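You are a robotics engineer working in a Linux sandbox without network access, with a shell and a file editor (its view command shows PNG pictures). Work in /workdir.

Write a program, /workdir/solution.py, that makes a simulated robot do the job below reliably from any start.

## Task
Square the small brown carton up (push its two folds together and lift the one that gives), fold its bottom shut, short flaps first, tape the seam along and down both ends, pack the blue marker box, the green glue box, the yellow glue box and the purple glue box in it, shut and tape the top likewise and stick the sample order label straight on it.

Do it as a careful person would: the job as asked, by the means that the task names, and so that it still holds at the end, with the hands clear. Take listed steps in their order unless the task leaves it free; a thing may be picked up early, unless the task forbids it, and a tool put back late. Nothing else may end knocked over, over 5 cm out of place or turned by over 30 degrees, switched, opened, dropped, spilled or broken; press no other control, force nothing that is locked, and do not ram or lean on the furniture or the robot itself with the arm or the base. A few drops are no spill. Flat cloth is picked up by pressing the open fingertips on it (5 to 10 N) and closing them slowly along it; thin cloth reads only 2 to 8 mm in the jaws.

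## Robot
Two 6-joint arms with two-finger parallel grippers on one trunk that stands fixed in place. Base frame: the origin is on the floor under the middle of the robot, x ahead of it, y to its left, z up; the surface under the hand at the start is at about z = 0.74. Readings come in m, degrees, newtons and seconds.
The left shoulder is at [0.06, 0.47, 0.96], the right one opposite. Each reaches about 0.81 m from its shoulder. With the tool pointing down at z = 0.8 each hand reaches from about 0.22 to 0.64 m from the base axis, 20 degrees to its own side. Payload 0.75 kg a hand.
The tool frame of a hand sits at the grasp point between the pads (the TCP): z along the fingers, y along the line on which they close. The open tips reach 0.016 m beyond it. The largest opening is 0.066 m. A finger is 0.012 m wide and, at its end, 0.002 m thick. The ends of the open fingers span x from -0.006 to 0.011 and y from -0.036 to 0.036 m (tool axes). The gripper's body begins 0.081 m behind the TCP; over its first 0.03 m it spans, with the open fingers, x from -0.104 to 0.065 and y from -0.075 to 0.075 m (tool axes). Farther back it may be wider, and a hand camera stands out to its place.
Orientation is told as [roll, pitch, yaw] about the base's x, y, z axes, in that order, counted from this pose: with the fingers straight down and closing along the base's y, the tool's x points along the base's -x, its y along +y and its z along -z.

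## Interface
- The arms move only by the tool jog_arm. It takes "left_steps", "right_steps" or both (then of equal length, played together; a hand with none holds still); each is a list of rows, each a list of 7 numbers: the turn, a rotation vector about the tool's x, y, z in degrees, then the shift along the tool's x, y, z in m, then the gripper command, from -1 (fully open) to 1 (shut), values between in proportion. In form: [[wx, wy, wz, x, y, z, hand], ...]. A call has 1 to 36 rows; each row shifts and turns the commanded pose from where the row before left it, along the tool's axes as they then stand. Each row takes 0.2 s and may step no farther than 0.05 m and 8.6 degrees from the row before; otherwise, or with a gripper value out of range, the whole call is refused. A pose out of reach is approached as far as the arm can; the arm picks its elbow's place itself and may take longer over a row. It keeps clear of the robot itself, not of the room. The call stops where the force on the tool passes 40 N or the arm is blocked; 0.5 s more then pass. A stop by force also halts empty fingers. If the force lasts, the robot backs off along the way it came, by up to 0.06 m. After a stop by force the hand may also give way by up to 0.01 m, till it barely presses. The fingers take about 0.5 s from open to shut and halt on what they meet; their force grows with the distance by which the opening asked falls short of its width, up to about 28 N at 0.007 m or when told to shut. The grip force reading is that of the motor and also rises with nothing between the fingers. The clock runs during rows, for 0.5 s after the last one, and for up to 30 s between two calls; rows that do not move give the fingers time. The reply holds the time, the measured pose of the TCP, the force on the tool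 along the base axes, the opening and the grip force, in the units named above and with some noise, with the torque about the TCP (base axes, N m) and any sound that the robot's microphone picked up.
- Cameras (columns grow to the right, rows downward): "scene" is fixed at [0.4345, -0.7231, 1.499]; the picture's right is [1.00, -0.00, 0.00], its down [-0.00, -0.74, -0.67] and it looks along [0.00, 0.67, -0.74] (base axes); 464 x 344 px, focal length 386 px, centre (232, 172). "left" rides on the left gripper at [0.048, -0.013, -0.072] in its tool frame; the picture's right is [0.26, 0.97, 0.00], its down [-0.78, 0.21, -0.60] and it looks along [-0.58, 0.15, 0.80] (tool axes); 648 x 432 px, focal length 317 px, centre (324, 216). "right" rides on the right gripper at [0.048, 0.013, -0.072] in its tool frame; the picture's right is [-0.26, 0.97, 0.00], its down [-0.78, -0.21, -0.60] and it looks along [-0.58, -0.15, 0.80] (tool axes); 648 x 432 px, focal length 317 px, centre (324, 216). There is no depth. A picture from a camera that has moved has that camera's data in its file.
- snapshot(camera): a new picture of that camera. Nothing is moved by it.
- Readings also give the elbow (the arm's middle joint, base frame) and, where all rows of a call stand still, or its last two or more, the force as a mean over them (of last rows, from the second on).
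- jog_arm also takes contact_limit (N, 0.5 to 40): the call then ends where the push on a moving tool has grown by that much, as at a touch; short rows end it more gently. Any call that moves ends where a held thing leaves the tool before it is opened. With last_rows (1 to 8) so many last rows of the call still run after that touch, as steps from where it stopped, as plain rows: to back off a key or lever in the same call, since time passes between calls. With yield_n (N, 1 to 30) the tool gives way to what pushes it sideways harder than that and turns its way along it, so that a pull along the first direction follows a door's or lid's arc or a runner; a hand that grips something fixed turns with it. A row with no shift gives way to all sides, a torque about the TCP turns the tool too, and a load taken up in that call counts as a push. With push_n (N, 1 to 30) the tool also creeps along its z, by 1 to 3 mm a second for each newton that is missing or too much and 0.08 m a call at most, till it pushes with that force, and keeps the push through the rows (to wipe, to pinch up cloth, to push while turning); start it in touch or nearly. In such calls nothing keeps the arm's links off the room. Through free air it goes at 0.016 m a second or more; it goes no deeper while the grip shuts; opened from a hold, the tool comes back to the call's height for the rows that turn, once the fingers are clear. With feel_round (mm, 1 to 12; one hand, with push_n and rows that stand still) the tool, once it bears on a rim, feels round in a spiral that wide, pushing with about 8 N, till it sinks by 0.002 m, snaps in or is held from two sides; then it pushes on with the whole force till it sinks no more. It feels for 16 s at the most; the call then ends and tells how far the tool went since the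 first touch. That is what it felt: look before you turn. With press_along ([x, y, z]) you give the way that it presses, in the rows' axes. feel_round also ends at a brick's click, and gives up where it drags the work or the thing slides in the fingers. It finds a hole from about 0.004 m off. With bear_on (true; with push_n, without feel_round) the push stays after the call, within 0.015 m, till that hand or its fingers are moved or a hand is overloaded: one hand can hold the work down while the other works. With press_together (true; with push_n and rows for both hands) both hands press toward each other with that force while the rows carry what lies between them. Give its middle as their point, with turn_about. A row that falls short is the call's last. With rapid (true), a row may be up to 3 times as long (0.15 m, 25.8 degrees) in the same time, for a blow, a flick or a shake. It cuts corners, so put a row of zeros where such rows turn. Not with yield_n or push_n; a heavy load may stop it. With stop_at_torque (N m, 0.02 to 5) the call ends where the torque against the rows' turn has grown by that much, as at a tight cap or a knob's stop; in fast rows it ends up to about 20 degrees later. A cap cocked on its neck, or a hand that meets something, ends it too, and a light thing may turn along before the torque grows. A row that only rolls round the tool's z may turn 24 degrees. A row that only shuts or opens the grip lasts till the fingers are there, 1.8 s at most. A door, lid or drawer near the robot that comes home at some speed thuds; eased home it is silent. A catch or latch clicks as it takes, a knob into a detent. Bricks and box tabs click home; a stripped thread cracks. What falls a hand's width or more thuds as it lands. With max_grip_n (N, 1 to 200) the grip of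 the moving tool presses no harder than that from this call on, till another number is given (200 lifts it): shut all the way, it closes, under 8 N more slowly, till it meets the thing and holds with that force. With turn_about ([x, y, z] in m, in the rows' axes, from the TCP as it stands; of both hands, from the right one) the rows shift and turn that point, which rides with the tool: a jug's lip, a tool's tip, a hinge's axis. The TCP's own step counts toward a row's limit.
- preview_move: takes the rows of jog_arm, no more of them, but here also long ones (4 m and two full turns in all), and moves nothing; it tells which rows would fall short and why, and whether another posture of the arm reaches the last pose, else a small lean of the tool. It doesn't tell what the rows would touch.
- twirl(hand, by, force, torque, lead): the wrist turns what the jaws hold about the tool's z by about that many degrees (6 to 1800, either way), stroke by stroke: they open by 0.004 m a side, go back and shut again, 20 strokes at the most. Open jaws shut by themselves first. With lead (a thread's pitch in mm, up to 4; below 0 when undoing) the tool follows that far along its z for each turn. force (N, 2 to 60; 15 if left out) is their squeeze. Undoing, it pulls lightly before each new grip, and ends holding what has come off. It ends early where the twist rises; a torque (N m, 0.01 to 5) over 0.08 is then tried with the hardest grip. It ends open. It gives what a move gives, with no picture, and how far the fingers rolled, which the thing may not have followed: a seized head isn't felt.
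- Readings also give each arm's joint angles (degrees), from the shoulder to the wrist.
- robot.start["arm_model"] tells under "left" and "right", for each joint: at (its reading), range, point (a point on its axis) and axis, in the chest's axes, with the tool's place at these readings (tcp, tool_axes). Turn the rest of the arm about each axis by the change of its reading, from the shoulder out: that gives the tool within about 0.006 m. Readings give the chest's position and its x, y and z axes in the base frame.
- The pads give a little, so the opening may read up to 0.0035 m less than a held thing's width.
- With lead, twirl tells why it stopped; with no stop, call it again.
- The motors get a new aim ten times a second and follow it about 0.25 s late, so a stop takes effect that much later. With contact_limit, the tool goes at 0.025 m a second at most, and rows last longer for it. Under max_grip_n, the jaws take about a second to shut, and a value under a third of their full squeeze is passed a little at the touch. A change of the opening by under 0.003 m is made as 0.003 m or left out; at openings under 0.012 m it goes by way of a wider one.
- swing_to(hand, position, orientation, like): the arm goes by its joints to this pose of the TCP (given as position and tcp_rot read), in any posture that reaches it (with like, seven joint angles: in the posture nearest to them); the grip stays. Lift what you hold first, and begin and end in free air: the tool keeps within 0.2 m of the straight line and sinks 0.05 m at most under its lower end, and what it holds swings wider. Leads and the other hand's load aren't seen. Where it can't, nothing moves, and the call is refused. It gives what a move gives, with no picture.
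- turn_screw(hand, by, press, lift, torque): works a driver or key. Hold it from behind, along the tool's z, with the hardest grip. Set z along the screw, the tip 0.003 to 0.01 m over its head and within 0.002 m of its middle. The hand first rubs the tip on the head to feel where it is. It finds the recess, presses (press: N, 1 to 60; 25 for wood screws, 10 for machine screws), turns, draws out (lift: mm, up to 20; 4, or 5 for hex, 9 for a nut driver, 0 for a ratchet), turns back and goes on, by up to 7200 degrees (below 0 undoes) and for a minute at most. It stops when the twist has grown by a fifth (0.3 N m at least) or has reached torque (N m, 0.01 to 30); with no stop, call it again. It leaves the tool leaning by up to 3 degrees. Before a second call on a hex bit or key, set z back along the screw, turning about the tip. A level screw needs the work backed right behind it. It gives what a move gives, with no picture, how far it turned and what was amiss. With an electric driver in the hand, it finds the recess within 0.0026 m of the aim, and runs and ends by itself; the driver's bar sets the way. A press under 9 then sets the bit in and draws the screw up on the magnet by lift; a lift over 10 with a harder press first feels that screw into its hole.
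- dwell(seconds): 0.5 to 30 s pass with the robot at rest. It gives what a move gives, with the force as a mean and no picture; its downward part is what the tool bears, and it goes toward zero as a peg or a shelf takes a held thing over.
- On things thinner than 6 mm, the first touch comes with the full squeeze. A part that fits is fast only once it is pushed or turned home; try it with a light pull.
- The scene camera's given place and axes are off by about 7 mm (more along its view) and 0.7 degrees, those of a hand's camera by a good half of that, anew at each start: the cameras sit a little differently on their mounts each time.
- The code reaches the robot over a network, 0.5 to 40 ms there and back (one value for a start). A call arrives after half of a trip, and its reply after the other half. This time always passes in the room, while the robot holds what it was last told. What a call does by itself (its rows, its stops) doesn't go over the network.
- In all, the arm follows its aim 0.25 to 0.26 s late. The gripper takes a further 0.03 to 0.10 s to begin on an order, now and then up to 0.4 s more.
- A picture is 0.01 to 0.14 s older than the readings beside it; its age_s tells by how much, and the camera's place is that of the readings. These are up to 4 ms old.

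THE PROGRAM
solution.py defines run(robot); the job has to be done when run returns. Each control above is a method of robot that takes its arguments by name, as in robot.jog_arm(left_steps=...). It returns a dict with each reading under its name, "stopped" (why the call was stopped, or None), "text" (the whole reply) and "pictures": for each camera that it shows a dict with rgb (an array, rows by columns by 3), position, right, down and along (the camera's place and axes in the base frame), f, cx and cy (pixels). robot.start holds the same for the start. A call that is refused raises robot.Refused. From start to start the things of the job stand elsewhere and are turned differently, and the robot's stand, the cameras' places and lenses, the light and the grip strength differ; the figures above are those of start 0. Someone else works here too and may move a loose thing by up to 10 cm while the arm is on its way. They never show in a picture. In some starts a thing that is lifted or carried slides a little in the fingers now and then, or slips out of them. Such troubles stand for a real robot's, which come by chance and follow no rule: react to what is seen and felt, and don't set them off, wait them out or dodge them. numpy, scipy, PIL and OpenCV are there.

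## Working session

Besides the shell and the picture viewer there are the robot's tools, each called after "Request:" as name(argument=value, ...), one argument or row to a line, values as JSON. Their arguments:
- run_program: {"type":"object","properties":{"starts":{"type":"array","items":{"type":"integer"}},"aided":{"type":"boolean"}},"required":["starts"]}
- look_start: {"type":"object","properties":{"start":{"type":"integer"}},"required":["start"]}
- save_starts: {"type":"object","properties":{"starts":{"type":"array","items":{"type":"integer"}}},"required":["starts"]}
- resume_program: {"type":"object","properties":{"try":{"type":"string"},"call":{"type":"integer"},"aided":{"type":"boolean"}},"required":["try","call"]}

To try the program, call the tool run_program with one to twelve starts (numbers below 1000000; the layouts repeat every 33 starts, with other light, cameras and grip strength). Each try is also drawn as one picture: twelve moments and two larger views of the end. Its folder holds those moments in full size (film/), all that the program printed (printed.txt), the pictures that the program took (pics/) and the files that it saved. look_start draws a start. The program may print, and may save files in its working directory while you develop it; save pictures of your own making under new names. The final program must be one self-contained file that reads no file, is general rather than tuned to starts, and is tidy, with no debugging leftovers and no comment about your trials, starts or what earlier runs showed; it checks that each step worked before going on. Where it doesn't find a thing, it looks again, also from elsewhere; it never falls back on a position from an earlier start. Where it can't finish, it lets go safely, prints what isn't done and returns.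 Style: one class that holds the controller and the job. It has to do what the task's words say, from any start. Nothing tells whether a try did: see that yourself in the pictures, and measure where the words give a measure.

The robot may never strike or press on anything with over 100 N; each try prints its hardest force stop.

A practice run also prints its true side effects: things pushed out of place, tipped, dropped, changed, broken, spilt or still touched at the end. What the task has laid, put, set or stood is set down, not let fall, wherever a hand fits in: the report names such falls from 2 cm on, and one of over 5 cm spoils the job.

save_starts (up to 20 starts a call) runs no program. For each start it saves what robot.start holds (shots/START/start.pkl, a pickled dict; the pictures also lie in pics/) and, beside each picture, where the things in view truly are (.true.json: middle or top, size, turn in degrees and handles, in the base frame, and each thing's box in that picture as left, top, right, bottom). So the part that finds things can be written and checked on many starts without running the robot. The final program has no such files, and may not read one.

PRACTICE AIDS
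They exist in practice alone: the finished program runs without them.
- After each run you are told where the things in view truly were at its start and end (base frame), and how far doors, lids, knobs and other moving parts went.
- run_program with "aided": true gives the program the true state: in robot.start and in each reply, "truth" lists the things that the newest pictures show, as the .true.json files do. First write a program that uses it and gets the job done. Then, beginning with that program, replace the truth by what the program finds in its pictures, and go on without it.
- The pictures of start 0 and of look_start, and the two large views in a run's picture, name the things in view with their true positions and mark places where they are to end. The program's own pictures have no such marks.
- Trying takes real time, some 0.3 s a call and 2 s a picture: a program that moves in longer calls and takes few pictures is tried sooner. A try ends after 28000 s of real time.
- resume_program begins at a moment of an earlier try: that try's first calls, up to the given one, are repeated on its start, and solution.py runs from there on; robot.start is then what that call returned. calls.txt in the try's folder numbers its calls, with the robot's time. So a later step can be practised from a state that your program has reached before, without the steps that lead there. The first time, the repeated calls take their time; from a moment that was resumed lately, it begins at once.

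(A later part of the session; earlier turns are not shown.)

Request:
run_program(
  starts=[117,118,119,126],
  aided=true,
)

```text
start 117: the program ran to its end; ended at 1065 s after 568 calls; force stops 0; side effects: none; picture: runs/112_start117/film.png
truly, at the start (base frame, m): small brown carton middle [0.458, -0.087, 0.742], turned -108.0 degrees; blue marker box middle [0.487, 0.144, 0.76], turned -14.0 degrees; small brown carton inside top [0.415, -0.074, 0.828], turned -108.0 degrees; green glue box middle [0.5, 0.256, 0.761], turned 5.0 degrees; yellow glue box middle [0.329, 0.15, 0.754], turned -118.0 degrees; purple glue box middle [0.327, 0.3, 0.754], turned 59.0 degrees; sample order label middle [0.59, -0.379, 0.815], turned -125.0 degrees; small brown carton back bottom flap middle [0.317, -0.22, 0.752], turned to 0.0 degrees (shut 90.0, open 0.0); small brown carton back wall middle [0.406, -0.249, 0.752], turned to 178.0 degrees (shut 90.0, open 0.0); small brown carton front bottom flap middle [0.369, -0.059, 0.742], turned to 0.0 degrees (shut 90.0, open 0.0); small brown carton left bottom flap middle [0.383, -0.026, 0.749], turned to 0.0 degrees (shut 90.0, open 0.0); small brown carton left wall middle [0.469, -0.054, 0.749], turned to 2.0 degrees (shut 90.0, open 0.0); small brown carton back top flap middle [0.495, -0.278, 0.752], turned to 0.0 degrees (shut 90.0, open 0.0); small brown carton front top flap middle [0.547, -0.116, 0.742], turned to 0.0 degrees (shut 90.0, open 0.0); small brown carton left top flap middle [0.554, -0.081, 0.749], turned to 0.0 degrees (shut 90.0, open 0.0); label feeder middle [0.612, -0.394, 0.777], turned -125.0 degrees
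truly, at the end (base frame, m): small brown carton middle [0.359, -0.058, 0.792], turned 148.0 degrees; blue marker box middle [0.385, 0.016, 0.805], turned -122.0 degrees; yellow glue box middle [0.43, 0.069, 0.761], turned 148.0 degrees; purple glue box middle [0.433, -0.036, 0.761], turned 58.0 degrees; sample order label middle [0.59, -0.379, 0.815], turned -125.0 degrees; small brown carton back top flap middle [0.453, 0.104, 0.884], turned to -19.4 degrees (shut 90.0, open 0.0); small brown carton front top flap middle [0.351, -0.07, 0.884], turned to -19.4 degrees (shut 90.0, open 0.0); label feeder middle [0.612, -0.394, 0.777], turned -125.0 degrees
truly, parts that move: small brown carton back bottom flap turns from 90 (shut) to 0 (open) degrees: 0 at the start, 0 to 90.6 on the way, 90 at the end; small brown carton back wall turns from 90 (shut) to 0 (open) degrees: 178 at the start, 46.1 to 178 on the way, 92.2 at the end; small brown carton front bottom flap turns from 90 (shut) to 0 (open) degrees: 0 at the start, 0 to 90.6 on the way, 90.2 at the end; small brown carton left bottom flap turns from 90 (shut) to 0 (open) degrees: 0 at the start, 0 to 172 on the way, 89.7 at the end; small brown carton left wall turns from 90 (shut) to 0 (open) degrees: 2 at the start, 2 to 133.9 on the way, 87.8 at the end; small brown carton back top flap turns from 90 (shut) to 0 (open) degrees: 0 at the start, -39.8 to 2.4 on the way, -19.4 at the end; small brown carton front top flap turns from 90 (shut) to 0 (open) degrees: 0 at the start, -39.6 to 3.3 on the way, -19.4 at the end; small brown carton left top flap turns from 90 (shut) to 0 (open) degrees: 0 at the start, -39.7 to 137.3 on the way, 83.4 at the end

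start 118: the program ran to its end; ended at 996 s after 532 calls; force stops 0; side effects: none; picture: runs/112_start118/film.png
truly, at the start (base frame, m): small brown carton middle [0.497, 0.063, 0.742], turned -90.0 degrees; blue marker box middle [0.605, 0.361, 0.76], turned -74.0 degrees; small brown carton inside top [0.452, 0.063, 0.828], turned -90.0 degrees; green glue box middle [0.49, 0.497, 0.761], turned 82.0 degrees; yellow glue box middle [0.521, 0.241, 0.754], turned 3.0 degrees; purple glue box middle [0.461, 0.324, 0.754], turned -174.0 degrees; sample order label middle [0.69, -0.281, 0.815], turned -75.0 degrees; small brown carton back bottom flap middle [0.404, -0.107, 0.752], turned to 0.0 degrees (shut 90.0, open 0.0); small brown carton left bottom flap middle [0.407, 0.098, 0.749], turned to 0.0 degrees (shut 90.0, open 0.0); small brown carton front bottom flap middle [0.403, 0.063, 0.742], turned to 0.0 degrees (shut 90.0, open 0.0); small brown carton right bottom flap middle [0.408, -0.142, 0.745], turned to -0.0 degrees (shut 90.0, open 0.0); small brown carton left wall middle [0.497, 0.098, 0.749], turned to 2.0 degrees (shut 90.0, open 0.0); small brown carton back wall middle [0.498, -0.107, 0.752], turned to 178.0 degrees (shut 90.0, open 0.0); small brown carton left top flap middle [0.587, 0.099, 0.749], turned to 0.0 degrees (shut 90.0, open 0.0); small brown carton front top flap middle [0.591, 0.064, 0.742], turned to 0.0 degrees (shut 90.0, open 0.0); small brown carton back top flap middle [0.591, -0.106, 0.752], turned to 0.0 degrees (shut 90.0, open 0.0)
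truly, at the end (base frame, m): small brown carton middle [0.351, -0.126, 0.792], turned 160.0 degrees; sample order label middle [0.366, -0.084, 0.845], turned -110.0 degrees; small brown carton front top flap middle [0.366, -0.086, 0.843], turned to 90.6 degrees (shut 90.0, open 0.0)
truly, parts that move: small brown carton back bottom flap turns from 90 (shut) to 0 (open) degrees: 0 at the start, 0 to 90.6 on the way, 90.1 at the end; small brown carton left bottom flap turns from 90 (shut) to 0 (open) degrees: 0 at the start, -1 to 172 on the way, 89.9 at the end; small brown carton front bottom flap turns from 90 (shut) to 0 (open) degrees: 0 at the start, -0.7 to 90.6 on the way, 90.2 at the end; small brown carton right bottom flap turns from 90 (shut) to 0 (open) degrees: -0 at the start, -1.6 to 172 on the way, 89.8 at the end; small brown carton left wall turns from 90 (shut) to 0 (open) degrees: 2 at the start, 2 to 134.8 on the way, 87.8 at the end; small brown carton back wall turns from 90 (shut) to 0 (open) degrees: 178 at the start, 45.2 to 178 on the way, 92.2 at the end; small brown carton left top flap turns from 90 (shut) to 0 (open) degrees: 0 at the start, -42.6 to 172 on the way, 103.7 at the end; small brown carton front top flap turns from 90 (shut) to 0 (open) degrees: 0 at the start, -43.2 to 90.6 on the way, 90.6 at the end

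start 119: the program ran to its end; ended at 255 s after 139 calls; force stops 0; side effects: none; picture: runs/112_start119/film.png
truly, at the start (base frame, m): small brown carton middle [0.376, 0.113, 0.742], turned -89.0 degrees; blue marker box middle [0.53, 0.312, 0.76], turned -22.0 degrees; small brown carton inside top [0.331, 0.112, 0.828], turned -89.0 degrees; green glue box middle [0.513, 0.431, 0.761], turned -23.0 degrees; yellow glue box middle [0.481, 0.542, 0.754], turned -37.0 degrees; purple glue box middle [0.292, 0.341, 0.754], turned 33.0 degrees; sample order label middle [0.365, -0.249, 0.815], turned -93.0 degrees; small brown carton back wall middle [0.379, -0.057, 0.752], turned to 178.0 degrees (shut 90.0, open 0.0); small brown carton back bottom flap middle [0.285, -0.059, 0.752], turned to 0.0 degrees (shut 90.0, open 0.0); small brown carton back top flap middle [0.473, -0.055, 0.752], turned to 0.0 degrees (shut 90.0, open 0.0); small brown carton front bottom flap middle [0.282, 0.111, 0.742], turned to 0.0 degrees (shut 90.0, open 0.0); small brown carton left wall middle [0.375, 0.148, 0.749], turned to 2.0 degrees (shut 90.0, open 0.0); small brown carton left bottom flap middle [0.285, 0.146, 0.749], turned to 0.0 degrees (shut 90.0, open 0.0); small brown carton front top flap middle [0.47, 0.115, 0.742], turned to 0.0 degrees (shut 90.0, open 0.0); small brown carton left top flap middle [0.465, 0.15, 0.749], turned to 0.0 degrees (shut 90.0, open 0.0); label feeder middle [0.391, -0.251, 0.777], turned -93.0 degrees
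truly, at the end (base frame, m): small brown carton middle [0.344, 0.295, 0.742], turned -72.0 degrees; blue marker box middle [0.461, 0.64, 0.76], turned 0.0 degrees; small brown carton inside top [0.301, 0.282, 0.828], turned -72.0 degrees; green glue box middle [0.513, 0.431, 0.761], turned -23.0 degrees; yellow glue box middle [0.481, 0.542, 0.754], turned -37.0 degrees; purple glue box middle [0.301, 0.579, 0.754], turned -1.0 degrees; small brown carton left top flap middle [0.415, 0.368, 0.789], turned to 0.0 degrees (shut 90.0, open 0.0); small brown carton left wall middle [0.329, 0.341, 0.789], turned to 30.5 degrees (shut 90.0, open 0.0); blue tape gun middle [0.41, -0.401, 0.769], turned -3.0 degrees; small brown carton back top flap middle [0.477, 0.184, 0.832], turned to 0.0 degrees (shut 90.0, open 0.0); small brown carton left bottom flap middle [0.243, 0.314, 0.789], turned to 0.0 degrees (shut 90.0, open 0.0); small brown carton back wall middle [0.388, 0.156, 0.832], turned to 149.5 degrees (shut 90.0, open 0.0); label feeder middle [0.391, -0.251, 0.777], turned -93.0 degrees; small brown carton front top flap middle [0.433, 0.324, 0.742], turned to 0.0 degrees (shut 90.0, open 0.0); small brown carton back bottom flap middle [0.298, 0.128, 0.832], turned to 0.0 degrees (shut 90.0, open 0.0); small brown carton front bottom flap middle [0.254, 0.267, 0.742], turned to 0.5 degrees (shut 90.0, open 0.0)
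truly, parts that move: small brown carton back wall turns from 90 (shut) to 0 (open) degrees: 178 at the start, 84.3 to 178 on the way, 149.5 at the end; small brown carton back bottom flap turns from 90 (shut) to 0 (open) degrees: 0 at the start, 0 to 0 on the way, 0 at the end; small brown carton back top flap turns from 90 (shut) to 0 (open) degrees: 0 at the start, 0 to 0 on the way, 0 at the end; small brown carton front bottom flap turns from 90 (shut) to 0 (open) degrees: 0 at the start, 0 to 0.5 on the way, 0.5 at the end; small brown carton left wall turns from 90 (shut) to 0 (open) degrees: 2 at the start, 2 to 95.7 on the way, 30.5 at the end; small brown carton left bottom flap turns from 90 (shut) to 0 (open) degrees: 0 at the start, 0 to 0 on the way, 0 at the end; small brown carton front top flap turns from 90 (shut) to 0 (open) degrees: 0 at the start, 0 to 0 on the way, 0 at the end; small brown carton left top flap turns from 90 (shut) to 0 (open) degrees: 0 at the start, 0 to 0 on the way, 0 at the end

start 126: the program ran to its end; ended at 963 s after 516 calls; force stops 0; side effects: none; picture: runs/112_start126/film.png
truly, at the start (base frame, m): small brown carton middle [0.441, -0.056, 0.742], turned -115.0 degrees; blue marker box middle [0.435, 0.393, 0.76], turned -24.0 degrees; small brown carton inside top [0.401, -0.037, 0.828], turned -115.0 degrees; green glue box middle [0.545, 0.193, 0.761], turned 57.0 degrees; yellow glue box middle [0.437, 0.17, 0.754], turned 111.0 degrees; purple glue box middle [0.268, 0.224, 0.754], turned -177.0 degrees; sample order label middle [0.488, -0.4, 0.815], turned -92.0 degrees; small brown carton front bottom flap middle [0.356, -0.016, 0.742], turned to 0.0 degrees (shut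 90.0, open 0.0); small brown carton back bottom flap middle [0.284, -0.17, 0.752], turned to 0.0 degrees (shut 90.0, open 0.0); small brown carton left bottom flap middle [0.374, 0.014, 0.749], turned to 0.0 degrees (shut 90.0, open 0.0); small brown carton back wall middle [0.369, -0.21, 0.752], turned to 178.0 degrees (shut 90.0, open 0.0); small brown carton left wall middle [0.456, -0.024, 0.749], turned to 2.0 degrees (shut 90.0, open 0.0); small brown carton right bottom flap middle [0.273, -0.204, 0.745], turned to -0.0 degrees (shut 90.0, open 0.0); small brown carton front top flap middle [0.526, -0.095, 0.742], turned to 0.0 degrees (shut 90.0, open 0.0); small brown carton back top flap middle [0.454, -0.249, 0.752], turned to 0.0 degrees (shut 90.0, open 0.0); small brown carton left top flap middle [0.537, -0.062, 0.749], turned to 0.0 degrees (shut 90.0, open 0.0)
truly, at the end (base frame, m): small brown carton middle [0.402, -0.102, 0.792], turned 160.0 degrees; blue marker box middle [0.407, -0.021, 0.805], turned 72.0 degrees; yellow glue box middle [0.43, 0.042, 0.76], turned 160.0 degrees; purple glue box middle [0.453, -0.057, 0.761], turned -109.0 degrees; sample order label middle [0.488, -0.4, 0.815], turned -92.0 degrees; small brown carton front top flap middle [0.398, -0.116, 0.884], turned to -19.2 degrees (shut 90.0, open 0.0); label feeder middle [0.514, -0.401, 0.777], turned -92.0 degrees; blue tape gun middle [0.416, -0.582, 0.769], turned 19.0 degrees; small brown carton back top flap middle [0.465, 0.078, 0.883], turned to -23.6 degrees (shut 90.0, open 0.0)
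truly, parts that move: small brown carton front bottom flap turns from 90 (shut) to 0 (open) degrees: 0 at the start, -0.1 to 90.8 on the way, 90.2 at the end; small brown carton back bottom flap turns from 90 (shut) to 0 (open) degrees: 0 at the start, 0 to 90.7 on the way, 90.2 at the end; small brown carton left bottom flap turns from 90 (shut) to 0 (open) degrees: 0 at the start, -1.9 to 172 on the way, 89.7 at the end; small brown carton back wall turns from 90 (shut) to 0 (open) degrees: 178 at the start, 47.3 to 178 on the way, 91.4 at the end; small brown carton left wall turns from 90 (shut) to 0 (open) degrees: 2 at the start, 2 to 132.7 on the way, 88.6 at the end; small brown carton right bottom flap turns from 90 (shut) to 0 (open) degrees: -0 at the start, -0.7 to 172 on the way, 89.7 at the end; small brown carton front top flap turns from 90 (shut) to 0 (open) degrees: 0 at the start, -38.7 to 3.3 on the way, -19.2 at the end; small brown carton back top flap turns from 90 (shut) to 0 (open) degrees: 0 at the start, -46.4 to 1.3 on the way, -23.6 at the end
```

```bash
cd /workdir && python3 rs.py 112
```

```text
## 112_start117
== 1 make room n39 t44
  see 103 carton  (431,-54,-91,2,0,0,0,0) moved(1,-4,-1) err(8,0,0) 0.99 387 
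  far follow 0 roller(132,-6,-36)
== 7 put the gun down n243 t424
  see 252 gun  (571,-586,-11) moved(5,6,0) err(8,5,0) 0.76 120 0.76 120 upended 5 
== 8 turn the carton over n254 t447
  see 274 carton  (381,28,-26,91,4,0,2,-4) moved(1,3,-1) err(8,0,1) 0.95 310 
== 9 spread the top flaps n276 t500
  see 296 carton  (383,28,-26,91,-16,-19,-16,-22) moved(2,-1,0) err(8,0,0) 0.95 284 
== 12 pack the green box n348 t635
  ! the green is not where it was  pick [0, 22, 0] [0]
  see 359 green  (439,443,1) moved(-1,3,1) err(8,3,1) 0.81 79 0.81 78 upright 5 
  ! the green box is not in the fingers  pick [0, 22, 0] [0]
  see 380 green  (348,445,0) moved(-91,2,-1) err(8,3,-1) 0.96 71 0.07 6 upright 2 
  inside b=-10 y(-2,59,22,0,0) p(50,-30,21,-89,0) g(-11,-27,25,-86,0) b(-12,-9,66,-90,0) 
== 14 fold the short top flaps n444 t829
  ! something is in the way of a short flap  action [0, 18] [0, 0]
  see 464 carton  (386,29,-27,91,-20,100,-14,100) moved(5,-2,-1) err(9,0,0) 0.92 340 
  ! something is in the way of a short flap  action [0, 18] [0, 0]
  see 485 carton  (391,27,-28,91,-20,100,-15,100) moved(5,-2,-1) err(9,0,0) 0.92 322 
  ! something is in the way of a short flap  action [0, 22] [0, 0]
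  see 506 carton  (396,25,-30,91,-20,100,-17,100) moved(5,-2,-2) err(9,0,0) 0.90 327 
  ! something is in the way of a short flap  action [0, 22] [0, 0]
  see 527 carton  (400,23,-31,91,-20,100,-18,100) moved(5,-2,-1) err(8,0,0) 0.97 334 
  ! something is in the way of a short flap  action [10, 18] [0, 0]
  see 548 carton  (406,21,-31,91,-20,100,-18,100) moved(6,-3,0) err(9,0,0) 0.96 373 
  ! something is in the way of a short flap  action [10, 18] [0, 0]
Not done: fold the short top flaps; fold the long top flaps; tape the top; put the gun back; stick the label on; rub the labe 
time 1064.8 calls 568 
## 112_start118
  far follow 0 roller(137,3,-39)
== 7 put the gun down n207 t389
SHORT 215 ['right hand out of reach, approached as far as the arm can: row 7 (row 7: joint 4 at its end (1 is at the shoulder 
  see 218 gun NOT (626,-439,-5) moved(0,0,0) err(-6,2,2) 0.61 87 0.42 45 upended 5 
== 13 pack the blue box n349 t656
  ! the blue is not where it was  pick [0, 22, 0] [0]
  inside b=-13 y(2,58,21,0,0) p(34,-25,21,-88,0) g(-13,-26,25,-88,0) b(-9,-6,66,-89,0) 
  far follow 0 roller(134,7,-39)
== 17 put the gun back n468 t878
  see 477 gun NOT (626,-439,-5) moved(0,0,0) err(-6,6,3) 0.62 86 0.62 89 upright 5 
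  label (3,-2,1) 0.99 86 
The carton is packed, taped and labelled. 
time 996.3 calls 532 
## 112_start119
== 2 square the carton up n80 t157
  see 111 carton  (365,225,-73,30,0,0,0,2) moved(-8,33,-1) err(-13,42,-1) 0.95 294 0.36 131 lying 6 
  ! the carton is not square  action [48, -90] [0, 0]
  ! the arms cannot get at it  action [48, -90] [0, 0]
  ! the arms cannot get at it  action [48, -90] [0, 0]
  ! the arms cannot get at it  action [48, -90] [0, 0]
  ! the arms cannot get at it  action [48, -90] [0, 0]
  ! the arms cannot get at it  action [48, -90] [0, 0]
Not done: square the carton up; stand it on its top; fold the short bottom flaps; fold the long bottom flaps; tape the bottom 
time 254.9 calls 139 
## 112_start126
== 1 make room n39 t44
  see 100 carton  (429,-55,-101,2,0,0,0,0) moved(-1,-5,-1) err(3,-8,-1) 0.99 378 
== 2 square the carton up n102 t165
  see 133 carton  (446,-3,-102,84,0,-1,0,1) moved(5,-14,0) err(6,-8,-2) 0.92 319 
  far follow 0 roller(132,12,-34)
== 7 put the gun down n233 t416
  see 242 gun NOT (407,-588,20) moved(0,0,0) err(-9,-6,1) 0.68 110 0.68 109 upended 5 
  inside b=-2 y(1,59,22,0,1) p(32,-28,21,-89,0) g(-15,-28,25,-89,0) b(-3,-9,66,-89,0) 
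  inside b=-17 y(1,59,22,0,0) p(32,-28,21,-89,0) g(-15,-28,25,-89,0) b(-17,-9,66,-90,0) 
== 14 fold the short top flaps n403 t746
  ! a short flap is not folded in  action [0, 18] [0, 0]
  ! something is in the way of a short flap  action [0, 18] [0, 0]
  ! something is in the way of a short flap  action [0, 22] [0, 0]
  ! something is in the way of a short flap  action [0, 22] [0, 0]
  see 483 carton  (436,-28,-21,91,-19,100,-17,100) moved(23,-19,3) err(5,-8,-1) 0.94 338 
  ! a short flap is not folded in  action [10, 22] [0, 0]
  ! a short flap is not folded in  action [10, 22] [0, 0]
Not done: fold the short top flaps; fold the long top flaps; tape the top; put the gun back; stick the label on; rub the labe 
time 962.9 calls 516 
```

```bash
cd /workdir && sed -n '/^== 10/,/^== 15/p' runs/112_start117/out.txt | cut -c1-170 | head -70; echo; sed -n '/^== 13/,/^== 15/p' runs/112_start126/out.txt | cut -c1-170 | head -50
```

```text
== 10 pack the yellow box n298 t541
  do pick [0, 0, 0] [0]
  conf 301 yellow (-1,5,0) 94 0
  conf 304 yellow (0,1,0) 121 0
  inspect 308 (-3,0,1,0,-1,0) 0.99 135 
  do lower [0, 0] [0]
  inspect 311 (0,0,1,0,0,0) 0.99 102 
  conf 312 carton (0,-1,2) 46 8
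  do shove [0, 0] [0]
  conf 323 carton (0,4,0) 102 11
  inside y=1 y(-2,59,27,0,3)
[324] end B(341,-50,792) y154 t90 BB90 BT-20 FT-20 LT-20 LW88 RB95 RT-20 
== 11 pack the purple box n324 t585
  do pick [180, 22, 0] [1]
  conf 327 purple (0,1,0) 51 0
  conf 330 purple (1,0,0) 103 0
  inspect 334 (-3,0,3,0,-1,0) 0.99 72 
  do lower [6, 0] [0]
  inspect 337 (0,0,1,0,1,0) 0.99 81 
  conf 338 carton (1,-2,0) 52 8
  conf 347 carton (0,-1,0) 110 0
  inside p=44 y(-2,59,26,0,4) p(44,-29,23,-88,1)
[348] end B(341,-50,792) y154 t90 BB90 BT-20 FT-20 LT-20 LW88 RB95 RT-20 
== 12 pack the green box n348 t635
  do pick [0, 22, 0] [0]
  conf 350 green (-2,7,-7) 42 21
Trying to pack the green box: the green is not where it was
  see 359 green  (439,443,1) moved(-1,3,1) err(8,3,1) 0.81 79 0.81 78 upright 5
  do pick [0, 22, 0] [0]
  conf 363 green (0,4,-9) 42 20
  conf 366 green (0,0,0) 27 62
Trying to pack the green box: the green box is not in the fingers
  see 380 green  (348,445,0) moved(-91,2,-1) err(8,3,-1) 0.96 71 0.07 6 upright 2
  do pick [180, 22, -10] [0]
  conf 385 green (3,-2,0) 53 0
  conf 388 green (1,3,-6) 52 18
  inspect 392 (0,0,4,0,-2,0) 0.57 38 
  do lower [3, 0] [0]
  inspect 395 (0,0,0,0,1,0) 0.99 81 
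  conf 396 carton (-1,0,1) 53 11
  conf 403 carton (2,-1,0) 89 0
  inside p=49 y(-2,59,25,0,3) p(50,-30,22,-89,1) g(-11,-27,25,-86,0)
  do nudge [20, 0] [0]
  conf 409 carton (-4,2,0) 117 0
  inside p=53 y(-2,59,24,0,2) p(50,-30,22,-89,0) g(-11,-27,25,-86,0)
  do nudge [20, 0] [0]
  conf 415 carton (0,-1,0) 95 27
  inside p=53 y(-2,59,23,0,1) p(50,-30,21,-89,0) g(-11,-27,25,-86,0)
  do nudge [20, 0] [0]
  conf 421 carton (0,-1,0) 94 30
  inside g=-8 y(-2,59,22,0,0) p(50,-30,21,-89,0) g(-11,-27,25,-86,0)
[422] end B(341,-50,792) y154 t90 BB90 BT-20 FT-20 LW88 RB90 RT-20 
== 13 pack the blue box n422 t791
  do pick [0, 22, 0] [0]
  conf 424 blue (0,3,-1) 68 0
  conf 429 blue (0,1,0) 103 0
  inspect 433 (-1,0,2,0,0,0) 0.99 111 
  do lower [0, 0] [0]
  inspect 436 (0,0,1,0,0,0) 0.99 91 
  conf 437 carton (0,-2,0) 51 11
  conf 443 carton (2,-2,0) 57 26
  inside b=-10 y(-2,59,22,0,0) p(50,-30,21,-89,0) g(-11,-27,25,-86,0) b(-12,-9,66,-90,0)
[444] end B(341,-50,792) y154 t90 BB90 BT-20 FB90 FT-20 LW88 RB90 RT-20 
== 14 fold the short top flaps n444 t829
  do action [0, 18] [0, 0]
  conf 447 carton (1,-1,0) 79 0
Trying to fold the short top flaps: something is in the way of a short flap
  see 464 carton  (386,29,-27,91,-20,100,-14,100) moved(5,-2,-1) err(9,0,0) 0.92 340
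  do action [0, 18] [0, 0]
  conf 468 carton (0,0,-1) 88 1

== 13 pack the blue box n374 t688
  do pick [180, 22, -10] [0]
  conf 376 blue (4,1,0) 70 0
  conf 380 blue (2,0,0) 102 0
  inspect 384 (1,0,4,0,-1,0) 0.88 91 
  do lower [0, 0] [0]
  inspect 387 (0,0,0,0,0,0) 0.96 88 
  conf 388 carton (2,1,0) 118 6
  conf 395 carton (1,1,0) 76 0
  inside b=-2 y(1,59,22,0,1) p(32,-28,21,-89,0) g(-15,-28,25,-89,0) b(-3,-9,66,-89,0)
  do nudge [20, 180] [0]
  conf 402 carton (0,0,0) 68 0
  inside b=-17 y(1,59,22,0,0) p(32,-28,21,-89,0) g(-15,-28,25,-89,0) b(-17,-9,66,-90,0)
[403] end B(334,-46,792) y154 t90 BB90 BT-24 FB90 FT-19 LT-20 LW89 RB90 RT-20 
== 14 fold the short top flaps n403 t746
  do action [0, 18] [0, 0]
  conf 407 carton (1,1,1) 107 10
Trying to fold the short top flaps: a short flap is not folded in
  see 420 carton  (377,25,-26,90,-18,16,-23,26) moved(3,0,1) err(5,-7,0) 0.91 305 0.78 248 upright 5
  do action [0, 18] [0, 0]
  conf 424 carton (1,0,0) 100 11
Trying to fold the short top flaps: something is in the way of a short flap
  see 441 carton  (394,10,-26,91,-18,100,-24,100) moved(17,-16,0) err(5,-7,0) 0.98 369
  do action [0, 22] [0, 0]
  conf 445 carton (1,0,0) 99 2
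Trying to fold the short top flaps: something is in the way of a short flap
  see 462 carton  (413,-9,-24,91,-19,100,-19,100) moved(19,-19,2) err(5,-7,-1) 0.95 337
  do action [0, 22] [0, 0]
  conf 466 carton (2,0,1) 101 2
Trying to fold the short top flaps: something is in the way of a short flap
  see 483 carton  (436,-28,-21,91,-19,100,-17,100) moved(23,-19,3) err(5,-8,-1) 0.94 338
  do action [10, 22] [0, 0]
  conf 487 carton (2,2,2) 77 3
Trying to fold the short top flaps: a short flap is not folded in
  see 500 carton  (435,-27,-21,91,-19,100,-17,100) moved(-1,0,0) err(4,-7,-1) 0.95 273
  do action [10, 22] [0, 0]
  conf 504 carton (2,2,2) 73 4
Trying to fold the short top flaps: a short flap is not folded in
[514] end B(402,-102,792) y160 t90 BT-24 FT-19 LB90 LT106 LW89 RB90 RT59 
Not done: fold the short top flaps; fold the long top flaps; tape the top; put the gun back; stick the label on; rub the label down; take the hands away
time 962.9 calls 516
```

```bash
cd /workdir && sed -n '/^== 1 /,/^== 3/p' runs/112_start119/out.txt | cut -c1-170 | head -50
```

```text
== 1 make room n39 t45
  do carry_off [0, 10, 0, 0] [0]
  conf 42 purple (0,-1,0) 81 0
  conf 47 purple (-1,-1,0) 112 0
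  inspect 51 (-4,0,0,0,-1,0) 0.91 112 
  do put [0.3, 0.58, 0] [0]
  do carry_off [0, 10, 0, 0] [0]
  conf 57 blue (0,0,0) 66 0
  conf 59 blue (0,0,0) 107 0
  inspect 63 (-1,0,1,0,-1,0) 0.99 114 
  do put [0.46, 0.64, 0] [0]
  do slide [-0.04, 0] [0, 0]
  conf 70 carton (-1,-3,-1) 48 1
  see 78 carton  (392,128,-73,2,0,0,0,0) moved(2,-2,-1) err(-2,0,-1) 0.99 377
[80] end B(368,209,742) y-72 t0 
== 2 square the carton up n80 t157
  do action [48, -90] [0, 0]
  conf 83 carton (-1,-2,-1) 82 0
  see 111 carton  (365,225,-73,30,0,0,0,2) moved(-8,33,-1) err(-13,42,-1) 0.95 294 0.36 131 lying 6
Trying to square the carton up: the carton is not square
  see 121 carton  (364,225,-73,30,0,1,0,3) moved(-1,0,0) err(-2,-1,-1) 0.92 330
Trying to square the carton up: the arms cannot get at it
Trying to square the carton up: the arms cannot get at it
Trying to square the carton up: the arms cannot get at it
Trying to square the carton up: the arms cannot get at it
Trying to square the carton up: the arms cannot get at it
[137] end B(344,295,742) y-72 t0 LW30 
Not done: square the carton up; stand it on its top; fold the short bottom flaps; fold the long bottom flaps; tape the bottom; put the gun down; turn the carton over; spr
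time 254.9 calls 139
```

```bash
cd /workdir && cat cq.py cl.py t_bx.py | head -60; python3 cq.py 112_start117 403-416 l; python3 cl.py 112_start117 403-416
```

```text
"""cq.py RUN a-b l|r: tool poses, errors, forces and openings"""
import sys,glob,pickle,lib
from lib import *
def I(v): return '('+','.join('%d'%round(x) for x in v)+')'
d=glob.glob(f'runs/{sys.argv[1]}*')[0];L=pickle.load(open(d+'/log.pkl','rb'));a,b=map(int,sys.argv[2].split('-'));h=LEFT if sys.argv[3]=='l' else RIGHT
c=Packer.__new__(Packer);vars(c).update(pickle.loads(L['states'][max(L['states'])][1]))
for n,name,rep,goal in L['calls']:
    if a<=n<=b and name!='snapshot':
        c.reply=rep;c.goal=goal;T,G=c.tool(h),c.target(h)
        print(n,name[:5],I(T[:3,3]*1e3),'e',I((T-G)[:3,3]*1e3),'rot',I(rotvec(G[:3,:3].T@T[:3,:3])),'F',I(rep[h+'_ft_force']),'gap %.1f'%(rep[h+'_finger_gap']*1e3),'f',rep[h+'_grasp_force'],'q',I(goal[h]),'STOP' if rep.get('stopped') else '')
"""cl.py RUN a-b [x y yaw]: calls with finger positions in a frame"""
import sys,glob,pickle,lib
from lib import *
def I(v): return '('+','.join('%4d'%round(x) for x in v)+')'
def F(v): return '('+','.join('%6.1f'%x for x in v)+')'
d=glob.glob(f'runs/{sys.argv[1]}*')[0];L=pickle.load(open(d+'/log.pkl','rb'));a,b=map(int,sys.argv[2].split('-'))
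c=Packer.__new__(Packer);vars(c).update(pickle.loads(L['states'][max(L['states'])][1]))
V={v['n']:v for v in L['views']};T=pose()
for n,name,rep,goal in L['calls']:
    if n in V and 'carton' in V[n]['place'] and n<=b:
        f=V[n]['place']['carton'];T=flat_pose(*f[:3])@pose((LENGTH - WIDTH * cos(f[3])) / 2 * X*(V[n]['stance'] in('flat','lying')))
    if not a<=n<=b or name=='snapshot': continue
    c.reply=rep;c.goal=goal;W=inverse(T);o=f'{n} {name[:5]}'
    for h,p in (LEFT,(0,0,TIP)),(RIGHT,(-.006,0,TIP)):
        o+=f' {h[0]}{F(carry(W@c.tool(h),p)*1e3)} goal{I(carry(W@c.target(h),p)*1e3)} F{I(W[:3,:3]@rep[h+"_ft_force"])}'
    print(o,'STOP' if rep.get('stopped') else '')
"""t_bx.py RUN: true boxes in the carton's frame at every picture of steps 10-14"""
import sys,glob,pickle,lib
from lib import *
def I(v): return '('+','.join('%d'%round(x) for x in v)+')'
L=pickle.load(open(glob.glob(f'runs/{sys.argv[1]}*')[0]+'/log.pkl','rb'));last=''
for v in L['views']:
    if 10<=v['step']<=14:
        f=v['place']['carton'][:3];o=''
        for k,t in v['truth'].items():
            if 'centre' not in t: continue
            p=carry(inverse(flat_pose(*f)),t['centre'])*1e3
            if k.endswith('box') and abs(p[0])<120 and abs(p[1])<85: o+=' '+k[0]+I(np.r_[p,wrap(t['yaw']-f[2],180),t['tilt']])
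        if o and o!=last: print(v['n'],v['hand'][0],o);last=o
404 jog_a (399,7,995) e (-3,-1,0) rot (0,0,0) F (-3,7,-2) gap 55.9 f 0.1 q (56,33,55,-7,76,32) 
405 jog_a (468,-24,795) e (3,-2,15) rot (0,-2,0) F (-2,4,9) gap 55.9 f 0.1 q (52,60,48,-8,57,32) 
406 jog_a (442,-13,800) e (6,-5,20) rot (1,-2,0) F (6,-6,7) gap 55.9 f 0.1 q (54,53,62,-9,50,36) 
407 jog_a (401,7,992) e (-1,-1,-4) rot (0,0,0) F (0,0,-4) gap 55.9 f 0.1 q (56,33,55,-7,76,32) 
408 jog_a (379,68,1086) e (0,-1,-1) rot (0,0,1) F (4,-4,0) gap 66.0 f 0.2 q (42,24,54,26,92,89) 
410 jog_a (396,10,992) e (-2,1,-3) rot (0,0,0) F (-2,5,-2) gap 55.9 f 0.1 q (56,32,57,-7,75,32) 
411 jog_a (464,-26,798) e (3,-5,18) rot (1,-2,0) F (3,-3,10) gap 55.9 f 0.1 q (52,59,50,-8,56,32) 
412 jog_a (436,-13,799) e (4,-7,19) rot (1,-2,0) F (6,-5,7) gap 55.9 f 0.0 q (54,52,64,-10,49,36) 
413 jog_a (395,10,992) e (-3,0,-3) rot (0,0,0) F (0,0,-3) gap 55.9 f 0.0 q (56,32,57,-7,75,32) 
414 jog_a (373,69,1086) e (-2,-1,-1) rot (0,0,0) F (1,-2,-2) gap 66.0 f 0.1 q (42,23,56,26,91,89) 
416 jog_a (395,10,990) e (-3,0,-5) rot (0,0,0) F (-4,4,0) gap 55.9 f 0.1 q (56,32,57,-7,75,32) 
404 jog_a l(  30.0, -14.3, 240.1) goal(  32, -12, 240) F(  -6,   5,  -2) r( 197.8,-377.6, 390.7) goal( 199,-373, 388) F(   1,   0,   0) 
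405 jog_a l( 106.8, -12.9,  40.0) goal( 102, -13,  25) F(  -3,   2,   9) r( 197.7,-377.6, 390.9) goal( 199,-373, 388) F(   1,   1,   0) 
406 jog_a l(  78.1, -14.8,  45.0) goal(  70, -12,  25) F(   8,  -2,   7) r( 197.7,-377.6, 391.0) goal( 199,-373, 388) F(   0,   0,   0) 
407 jog_a l(  31.4, -13.4, 236.5) goal(  32, -12, 240) F(   0,   0,  -4) r( 197.6,-377.8, 391.1) goal( 199,-373, 388) F(   1,   0,   0) 
408 jog_a l( -18.3,  25.3, 331.9) goal( -19,  26, 333) F(   5,  -2,   0) r( 197.5,-377.8, 391.2) goal( 199,-373, 388) F(   0,   0,   0) 
410 jog_a l(  23.5, -12.2, 236.9) goal(  26, -12, 240) F(  -4,   3,  -2) r( 196.9,-376.7, 391.5) goal( 198,-372, 388) F(   0,   0,   0) 
411 jog_a l( 101.5, -15.3,  43.2) goal(  96, -12,  25) F(   3,  -1,  10) r( 196.8,-376.8, 391.6) goal( 198,-372, 388) F(   1,   1,   0) 
412 jog_a l(  70.3, -16.5,  44.4) goal(  63, -12,  25) F(   7,  -2,   7) r( 196.7,-376.8, 391.7) goal( 198,-372, 388) F(   1,   2,   1) 
413 jog_a l(  22.6, -13.5, 237.4) goal(  26, -12, 240) F(   0,   0,  -3) r( 196.7,-376.9, 391.8) goal( 198,-372, 388) F(   0,   0,  -1) 
414 jog_a l( -26.6,  23.9, 331.3) goal( -25,  26, 333) F(   2,  -2,  -2) r( 196.7,-376.9, 391.8) goal( 198,-372, 388) F(   0,   0,   0) 
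416 jog_a l(  27.3, -13.4, 235.2) goal(  30, -12, 240) F(  -5,   2,   0) r( 201.4,-376.8, 391.9) goal( 203,-372, 388) F(   0,   1,   0) 
```

```bash
cd /workdir && python3 cl.py 112_start119 80-112 | cut -c1-170; cat film.py ov.py | head -50; ls runs/112_start119
```

```text
81 jog_a l(-257.5,  -2.7,  69.9) goal(-256,   0,  71) F(   0,   2,   2) r( 130.2,-126.8, 270.2) goal( 130,-127, 269) F(  -3,   5,   1) 
82 jog_a l(-257.4,  -3.6,  69.5) goal(-256,   0,  71) F(  -2,   2,   2) r( 183.1,   0.3,  79.7) goal( 182,   0,  79) F(   2,  -7,   1) 
84 jog_a l(-257.6,  -1.7,   2.6) goal(-256,   0,   5) F(   0,  -2,   4) r( 183.7,   0.3,  14.1) goal( 182,   0,  13) F(   2,  -5,   2) 
85 jog_a l(-257.9,  -1.9,   1.3) goal(-256,   0,   3) F(   0,  -2,   4) r( 183.6,   1.0,  11.8) goal( 182,   0,  11) F(   2,  -6,   2) 
86 jog_a l(-257.7,  -1.3,   0.8) goal(-256,   0,   1) F( -10,  -6,  15) r( 183.4,   1.6,  10.4) goal( 182,   0,   9) F(   0,  -4,   2) 
87 jog_a l(-257.7,  -1.4,   0.9) goal(-256,   0,  -1) F( -14,  -8,  22) r( 183.5,   1.0,   8.0) goal( 182,   0,   7) F(   2,  -6,   3) 
88 jog_a l(-257.6,  -1.3,   0.9) goal(-256,   0,  -1) F( -15,  -8,  22) r( 183.4,   1.4,   8.0) goal( 182,   0,   5) F(   2,  -5,   5) 
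89 jog_a l(-257.7,  -1.6,   1.2) goal(-256,   0,   3) F(  -1,   3,  -3) r( 183.3,   1.1,   8.2) goal( 182,   0,   8) F(  -1,   1,   0) 
90 jog_a l(-249.9,  -0.1,   3.0) goal(-249,   0,   5) F(  -1,  -2,  -4) r( 183.7,   0.9,   8.3) goal( 182,   0,   8) F(  -1,   1,  -1) 
91 jog_a l(-241.7,  -0.4,   3.3) goal(-240,   0,   5) F(  -1,  -2,   1) r( 183.7,   1.0,   8.5) goal( 182,   0,   8) F(  -1,   1,  -2) 
92 jog_a l(-232.8,   0.8,   3.1) goal(-231,   0,   5) F(  -4,  -3,   8) r( 183.7,   1.2,   9.0) goal( 182,   0,   8) F(   0,   1,  -1) 
93 jog_a l(-224.1,   0.8,   3.3) goal(-222,   0,   5) F(  -5,  -2,   8) r( 183.7,   1.3,   9.2) goal( 182,   0,   8) F(  -1,   1,  -2) 
94 jog_a l(-222.5,   1.2,   3.2) goal(-222,   0,   3) F(  -6,  -2,  11) r( 184.5,   1.5,   9.1) goal( 182,   0,   8) F(   0,   1,  -2) 
95 jog_a l(-222.5,   1.3,   3.1) goal(-222,   0,   3) F(  -8,  -2,  13) r( 182.7,   2.2,  24.2) goal( 170,   0,  34) F(   9,   0,  -2) 
96 jog_a l(-222.6,   1.4,   3.1) goal(-222,   0,   3) F( -10,  -4,  14) r( 179.5,   5.6,  49.3) goal( 163,   0,  57) F(   9,  -1,  -3) 
97 jog_a l(-222.5,   1.4,   3.1) goal(-222,   0,   3) F(  -7,  -2,  13) r( 170.2,   6.0,  71.9) goal( 155,   0,  76) F(   8,  -1,  -1) 
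98 jog_a l(-223.7,   0.9,   0.9) goal(-222,   0,   3) F(  -8,  -2,   8) r(   4.8,   4.5, 177.7) goal(   4,   0, 162) F(   6,  -6,   7) 
99 jog_a l(-223.7,   1.1,   0.9) goal(-222,   0,   3) F(  -8,  -2,   4) r(   2.9,   6.3, 177.4) goal(  -1,   0, 159) F(  11, -11,  10) 
100 jog_a l(-187.3,  -0.5, 208.7) goal(-186,   0, 212) F(  -4,  -2,  -1) r(  -6.0,  -0.0, 158.6) goal(  -7,   0, 158) F(   3,  -5,   1) 
101 jog_a l(-186.4,  -0.2, 170.8) goal(-186,   0, 172) F(   1,   0,   2) r(  -6.2,   0.0, 158.5) goal(  -7,   0, 158) F(   2,  -4,   0) 
102 jog_a l(-190.2,  -2.9, 163.4) goal(-186,   0, 172) F(   0,  -1,   3) r(  -6.3,  -0.0, 158.5) goal(  -7,   0, 158) F(   3,  -4,   0) 
103 jog_a l(-216.4,  -2.3, 158.0) goal(-212,   0, 166) F(   6,   3,   0) r( -26.8,  -1.2, 163.0) goal( -27,   0, 161) F(   6, -10,   0) 
104 jog_a l(-216.7,  -2.4, 158.0) goal(-212,   0, 166) F(   4,   2,  -1) r(  35.0,   0.4, 235.5) goal(  33,   0, 241) F(  -4,  10,   0) 
105 jog_a l(-271.5,  -0.4, 131.2) goal(-269,   0, 134) F(   4,   4,  -2) r(  35.7,  -0.2, 236.1) goal(  33,   0, 241) F(  -1,   4,  -2) 
106 dwell l(-272.0,  -0.8, 131.1) goal(-269,   0, 134) F(   3,   3,  -1) r(  36.0,  -0.1, 237.6) goal(  33,   0, 241) F(  -2,   3,  -1) 
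107 jog_a l(-163.3,  -0.8, 222.2) goal(-162,   0, 223) F(   1,   0,  -3) r(  36.2,  -0.0, 238.7) goal(  33,   0, 241) F(  -1,   4,   0) 
108 jog_a l(-308.7, -15.3, 349.0) goal(-305, -14, 350) F(   1,   4,   2) r(  36.3,   0.3, 239.6) goal(  33,   0, 241) F(  -2,   3,   0) 
109 jog_a l(-309.0, -15.8, 348.6) goal(-305, -14, 350) F(   2,   4,   1) r(  71.2,-123.9, 344.3) goal(  70,-124, 346) F(  -4,   6,   2) 
"""film.py RUN [steps|a-b calls] [cols scale]: montage of the scene pictures;  views.py-like with 'v' prefix"""
import sys,pickle,glob,cv2,numpy as np
d=sorted(glob.glob(f'/workdir/runs/{sys.argv[1]}*' if '_' not in sys.argv[1] else f'/workdir/runs/{sys.argv[1]}'))[0];L=pickle.load(open(d+'/log.pkl','rb'))
sel=sys.argv[2] if len(sys.argv)>2 else '0-9999';hand=sel[0]=='v';sel=sel.lstrip('v')
F=[(v['n'],v['step'],v['rgb']) for v in L['views']] if hand else L['film']
if '-' in sel: a,b=map(int,sel.split('-'));F=[f for f in F if a<=f[0]<=b]
else: F=[f for f in F if f[0] in eval(f'[{sel}]')]
cols=int(sys.argv[3]) if len(sys.argv)>3 else 4;sc=float(sys.argv[4]) if len(sys.argv)>4 else .7
ims=[]
for n,k,b in F:
    im=cv2.resize(cv2.imdecode(b,1)[:,:,::-1],None,fx=sc,fy=sc,interpolation=cv2.INTER_AREA);cv2.putText(im,f'{n} s{k}',(3,14),0,.5,(0,255,255),1,cv2.LINE_AA);ims.append(im)
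ims+=[ims[0]*0]*(-len(ims)%cols)
cv2.imwrite('/workdir/v/a.png',np.vstack([np.hstack(ims[i:i+cols]) for i in range(0,len(ims),cols)]))
"""ov.py RUN n,n,... [cols scale] : hand views with the outline of the noted shapes; green = on colour edge"""
import sys,glob,pickle,lib
from lib import *
from t_v import mont
def load(r):
    L=pickle.load(open(glob.glob(f'/workdir/runs/{r}*')[0]+'/log.pkl','rb'));V={}
    for d in L['views']:
        v=SimpleNamespace(**d);v.rgb=cv2.imdecode(v.rgb,1);V[v.n]=v
        if not hasattr(v,'fingers'): v.fingers=finger_outlines(v,v.tool[v.hand],[r for n,_,r,_ in L['calls'] if n==v.n][0][v.hand+'_finger_gap']) if v.hand in HANDS else []
    return L,V
def draw(im,v,sh):
    for col,parts in sh.items():
        px=project(v,np.array(parts));w,nr=outline(px,im.shape[:2]);P=(w@px.reshape(-1,3))[:,:2]
        if not len(P): continue
        i,o=(sample(odds(v,col),(P+k*nr)[None])[0] for k in(-4,4))
        for p,a,b in zip(P,i,o): cv2.circle(im,tuple(np.int32(p*4)),6,(0,255,0) if min(a,-b)>.4 else(255,0,0) if a<-.5 else(255,0,255) if b>.5 else(255,255,0),-1,cv2.LINE_AA,2)
    return im
def shapes(v,names):
    S=[]
    for n in names:
        if n=='held': S+=[posed_shape(h.name,v.tool[k]@h.pose) for k,h in v.held.items() if h]
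        else: S.append(carton_shape(v.stance,v.place[n]) if n=='carton' else resting_shape(n,v.place[n]))
    return S
if __name__=='__main__':
    L,V=load(sys.argv[1]);W=[]
    for a in sys.argv[2].split(','):
        n,*names=a.split(':');v=V[int(n)];im=v.rgb.copy()
        for sh in shapes(v,names or['carton']): draw(im,v,sh)
        W.append(im)
    mont(W,'/workdir/v/a.png',int(sys.argv[3]) if len(sys.argv)>3 else 2,float(sys.argv[4]) if len(sys.argv)>4 else 1.)
calls.txt
film
film.png
log.pkl
out.txt
pics
printed.txt
solution.py
```

```bash
cd /workdir && for r in 112_start117 112_start118 112_start126; do echo $r; a=$(grep '^== 2' runs/$r/out.txt | sed 's/.* n\([0-9]*\) .*/\1/'); sed -n '/^== 2/,/^== 3/p' runs/$r/out.txt | grep -E 'do|see' | cut -c1-110; python3 cl.py $r $((a+12))-$((a+27)) | cut -c1-170; done
```

```text
112_start117
  do action [28, -90] [0, 0]
  see 135 carton  (436,0,-91,86,0,0,1,0) moved(3,-13,0) err(7,0,0) 0.97 349
117 jog_a l(-226.3,   1.9,   3.5) goal(-222,   0,   5) F(  -6,  -4,   2) r( 181.3,   0.7,   8.9) goal( 182,   0,   9) F(   3,   2,  -3) 
118 jog_a l(-225.7,   2.8,   3.4) goal(-222,   0,   3) F(  -7,  -5,   6) r( 181.8,   1.0,   9.0) goal( 182,   0,   9) F(   4,   1,  -3) 
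119 jog_a l(-226.7,   3.8,   3.2) goal(-222,   0,   3) F( -10,  -5,   7) r( 178.8,   3.5,  28.0) goal( 170,   0,  34) F(  10,   2,  -4) 
120 jog_a l(-226.8,   4.0,   3.2) goal(-222,   0,   3) F( -11,  -5,   9) r( 173.8,   4.7,  52.9) goal( 163,   0,  57) F(  11,   0,  -2) 
121 jog_a l(-227.2,   4.6,   3.1) goal(-222,   0,   3) F( -10,  -4,   6) r( 165.9,   4.2,  73.7) goal( 155,   0,  77) F(  11,  -2,   0) 
122 jog_a l(-228.0,   4.7,   0.8) goal(-222,   0,   3) F(  -9,  -3,   8) r(   1.3,   5.0, 177.4) goal(   4,   0, 163) F(   4,  -2,  11) 
123 jog_a l(-227.9,   4.8,   0.9) goal(-222,   0,   3) F( -10,  -2,   3) r(  -1.0,   7.1, 177.1) goal(  -1,   0, 159) F(   9,  -4,  14) 
124 jog_a l(-186.4,  -0.6, 212.7) goal(-186,   0, 212) F(  -6,  -7,  -2) r( -11.6,   6.5, 176.3) goal(  -7,   0, 158) F(   2,  -1,  12) 
125 jog_a l(-186.0,  -0.3, 175.9) goal(-186,   0, 172) F(  -3,  -3,   8) r( -11.7,   6.6, 176.3) goal(  -7,   0, 158) F(   2,   0,  12) 
126 jog_a l(-186.3,  -0.1, 175.8) goal(-186,   0, 172) F(   3,   4,  20) r( -11.9,   6.7, 176.2) goal(  -7,   0, 158) F(   0,   1,  12) 
127 jog_a l(-216.1,  -0.6, 168.8) goal(-212,   0, 166) F(   2,   2,  10) r( -27.5,  -0.5, 161.9) goal( -27,   0, 162) F(   5,  -6,  -2) 
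128 jog_a l(-216.4,  -0.5, 168.7) goal(-212,   0, 166) F(   2,   2,   8) r(  32.3,   0.2, 238.5) goal(  33,   0, 242) F(  -2,   2,  -3) 
129 jog_a l(-270.6,  -0.4, 129.7) goal(-269,   0, 134) F(   3,   5,   0) r(  32.5,   0.6, 240.0) goal(  33,   0, 242) F(  -2,   4,   0) 
130 dwell l(-270.9,  -0.7, 130.0) goal(-269,   0, 134) F(   3,   3,   0) r(  32.8,   1.1, 241.2) goal(  33,   0, 242) F(  -1,   3,   0) 
131 jog_a l(-164.0,  -0.7, 223.9) goal(-162,   0, 223) F(  -8,  -7,  -3) r(  32.7,   1.1, 242.2) goal(  33,   0, 242) F(  -2,   2,   0) 
132 jog_a l(-302.5, -77.4, 342.8) goal(-301, -78, 344) F(   1,   5,   2) r(  32.7,   1.3, 242.7) goal(  33,   0, 242) F(  -2,   3,   0) 
112_start118
  do action [28, -90] [0, 0]
  see 110 carton  (501,40,-90,88,0,0,-1,1) moved(7,-16,1) err(-1,-1,0) 0.96 327
112_start126
  do action [28, -90] [0, 0]
  see 133 carton  (446,-3,-102,84,0,-1,0,1) moved(5,-14,0) err(6,-8,-2) 0.92 319
114 jog_a l(-233.1,  -0.6,   4.8) goal(-231,   0,   7) F(  -2,  -6,   2) r( 181.7,  -1.7,   9.0) goal( 182,   0,   8) F(  -1,   3,  -3) 
115 jog_a l(-225.2,   0.0,   6.2) goal(-222,   0,   7) F(  -3,  -6,   3) r( 181.8,  -1.8,   9.1) goal( 182,   0,   8) F(   1,   2,  -3) 
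116 jog_a l(-225.1,   1.3,   4.4) goal(-222,   0,   2) F(  -4,  -6,   5) r( 181.9,  -1.1,   9.7) goal( 182,   0,   8) F(   0,   1,   0) 
117 jog_a l(-228.4,   3.5,   3.1) goal(-222,   0,   2) F(  -8,  -6,   6) r( 176.7,   1.4,  28.3) goal( 170,   0,  34) F(   9,   0,  -4) 
118 jog_a l(-229.7,   4.3,   2.9) goal(-222,   0,   2) F(  -9,  -6,   6) r( 170.5,   2.0,  51.3) goal( 163,   0,  57) F(  10,   1,  -3) 
119 jog_a l(-230.3,   4.8,   2.9) goal(-222,   0,   2) F(  -9,  -5,   5) r( 162.7,   3.8,  71.4) goal( 155,   0,  76) F(  12,   0,  -2) 
120 jog_a l(-231.4,   5.2,   0.8) goal(-222,   0,   2) F(  -7,  -2,   0) r(   2.5,   4.2, 177.0) goal(   4,   0, 162) F(   5,  -2,  10) 
121 jog_a l(-231.2,   5.5,   0.9) goal(-222,   0,   2) F(  -7,  -2,   1) r(  -4.2,   4.6, 176.8) goal(  -1,   0, 159) F(   8,  -3,  13) 
122 jog_a l(-186.3,  -0.9, 213.4) goal(-186,   0, 212) F(  -7, -10,  -3) r( -11.4,   4.5, 176.3) goal(  -7,   0, 158) F(   3,  -1,  12) 
123 jog_a l(-186.4,   0.2, 179.6) goal(-186,   0, 172) F(   2,   3,   3) r( -11.6,   4.4, 176.3) goal(  -7,   0, 158) F(   3,  -1,  11) 
124 jog_a l(-186.6,  -1.1, 176.0) goal(-186,   0, 172) F(   2,   4,  15) r( -11.7,   4.4, 176.2) goal(  -7,   0, 158) F(   1,   0,  12) 
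125 jog_a l(-217.1,  -0.7, 169.0) goal(-212,   0, 166) F(   2,   4,  13) r( -27.1,  -1.0, 162.8) goal( -27,   0, 161) F(   5,  -4,   0) 
126 jog_a l(-217.6,  -0.7, 168.9) goal(-212,   0, 166) F(   2,   4,  11) r(  31.2,   0.3, 240.9) goal(  33,   0, 241) F(  -5,   5,  -1) 
127 jog_a l(-274.9,   0.2, 131.5) goal(-269,   0, 134) F(   2,   8,   3) r(  31.7,   0.2, 241.0) goal(  33,   0, 241) F(  -4,   4,  -1) 
128 dwell l(-274.7,  -0.4, 131.4) goal(-269,   0, 134) F(   2,   6,   1) r(  32.6,   0.2, 241.3) goal(  33,   0, 241) F(  -3,   3,   0) 
129 jog_a l(-161.6,   1.4, 229.2) goal(-162,   0, 223) F(   1,   1,   1) r(  32.9,   0.1, 241.7) goal(  33,   0, 241) F(  -3,   2,  -1) bash: 80
530: arithmetic syntax error in expression (error token is "530")
```

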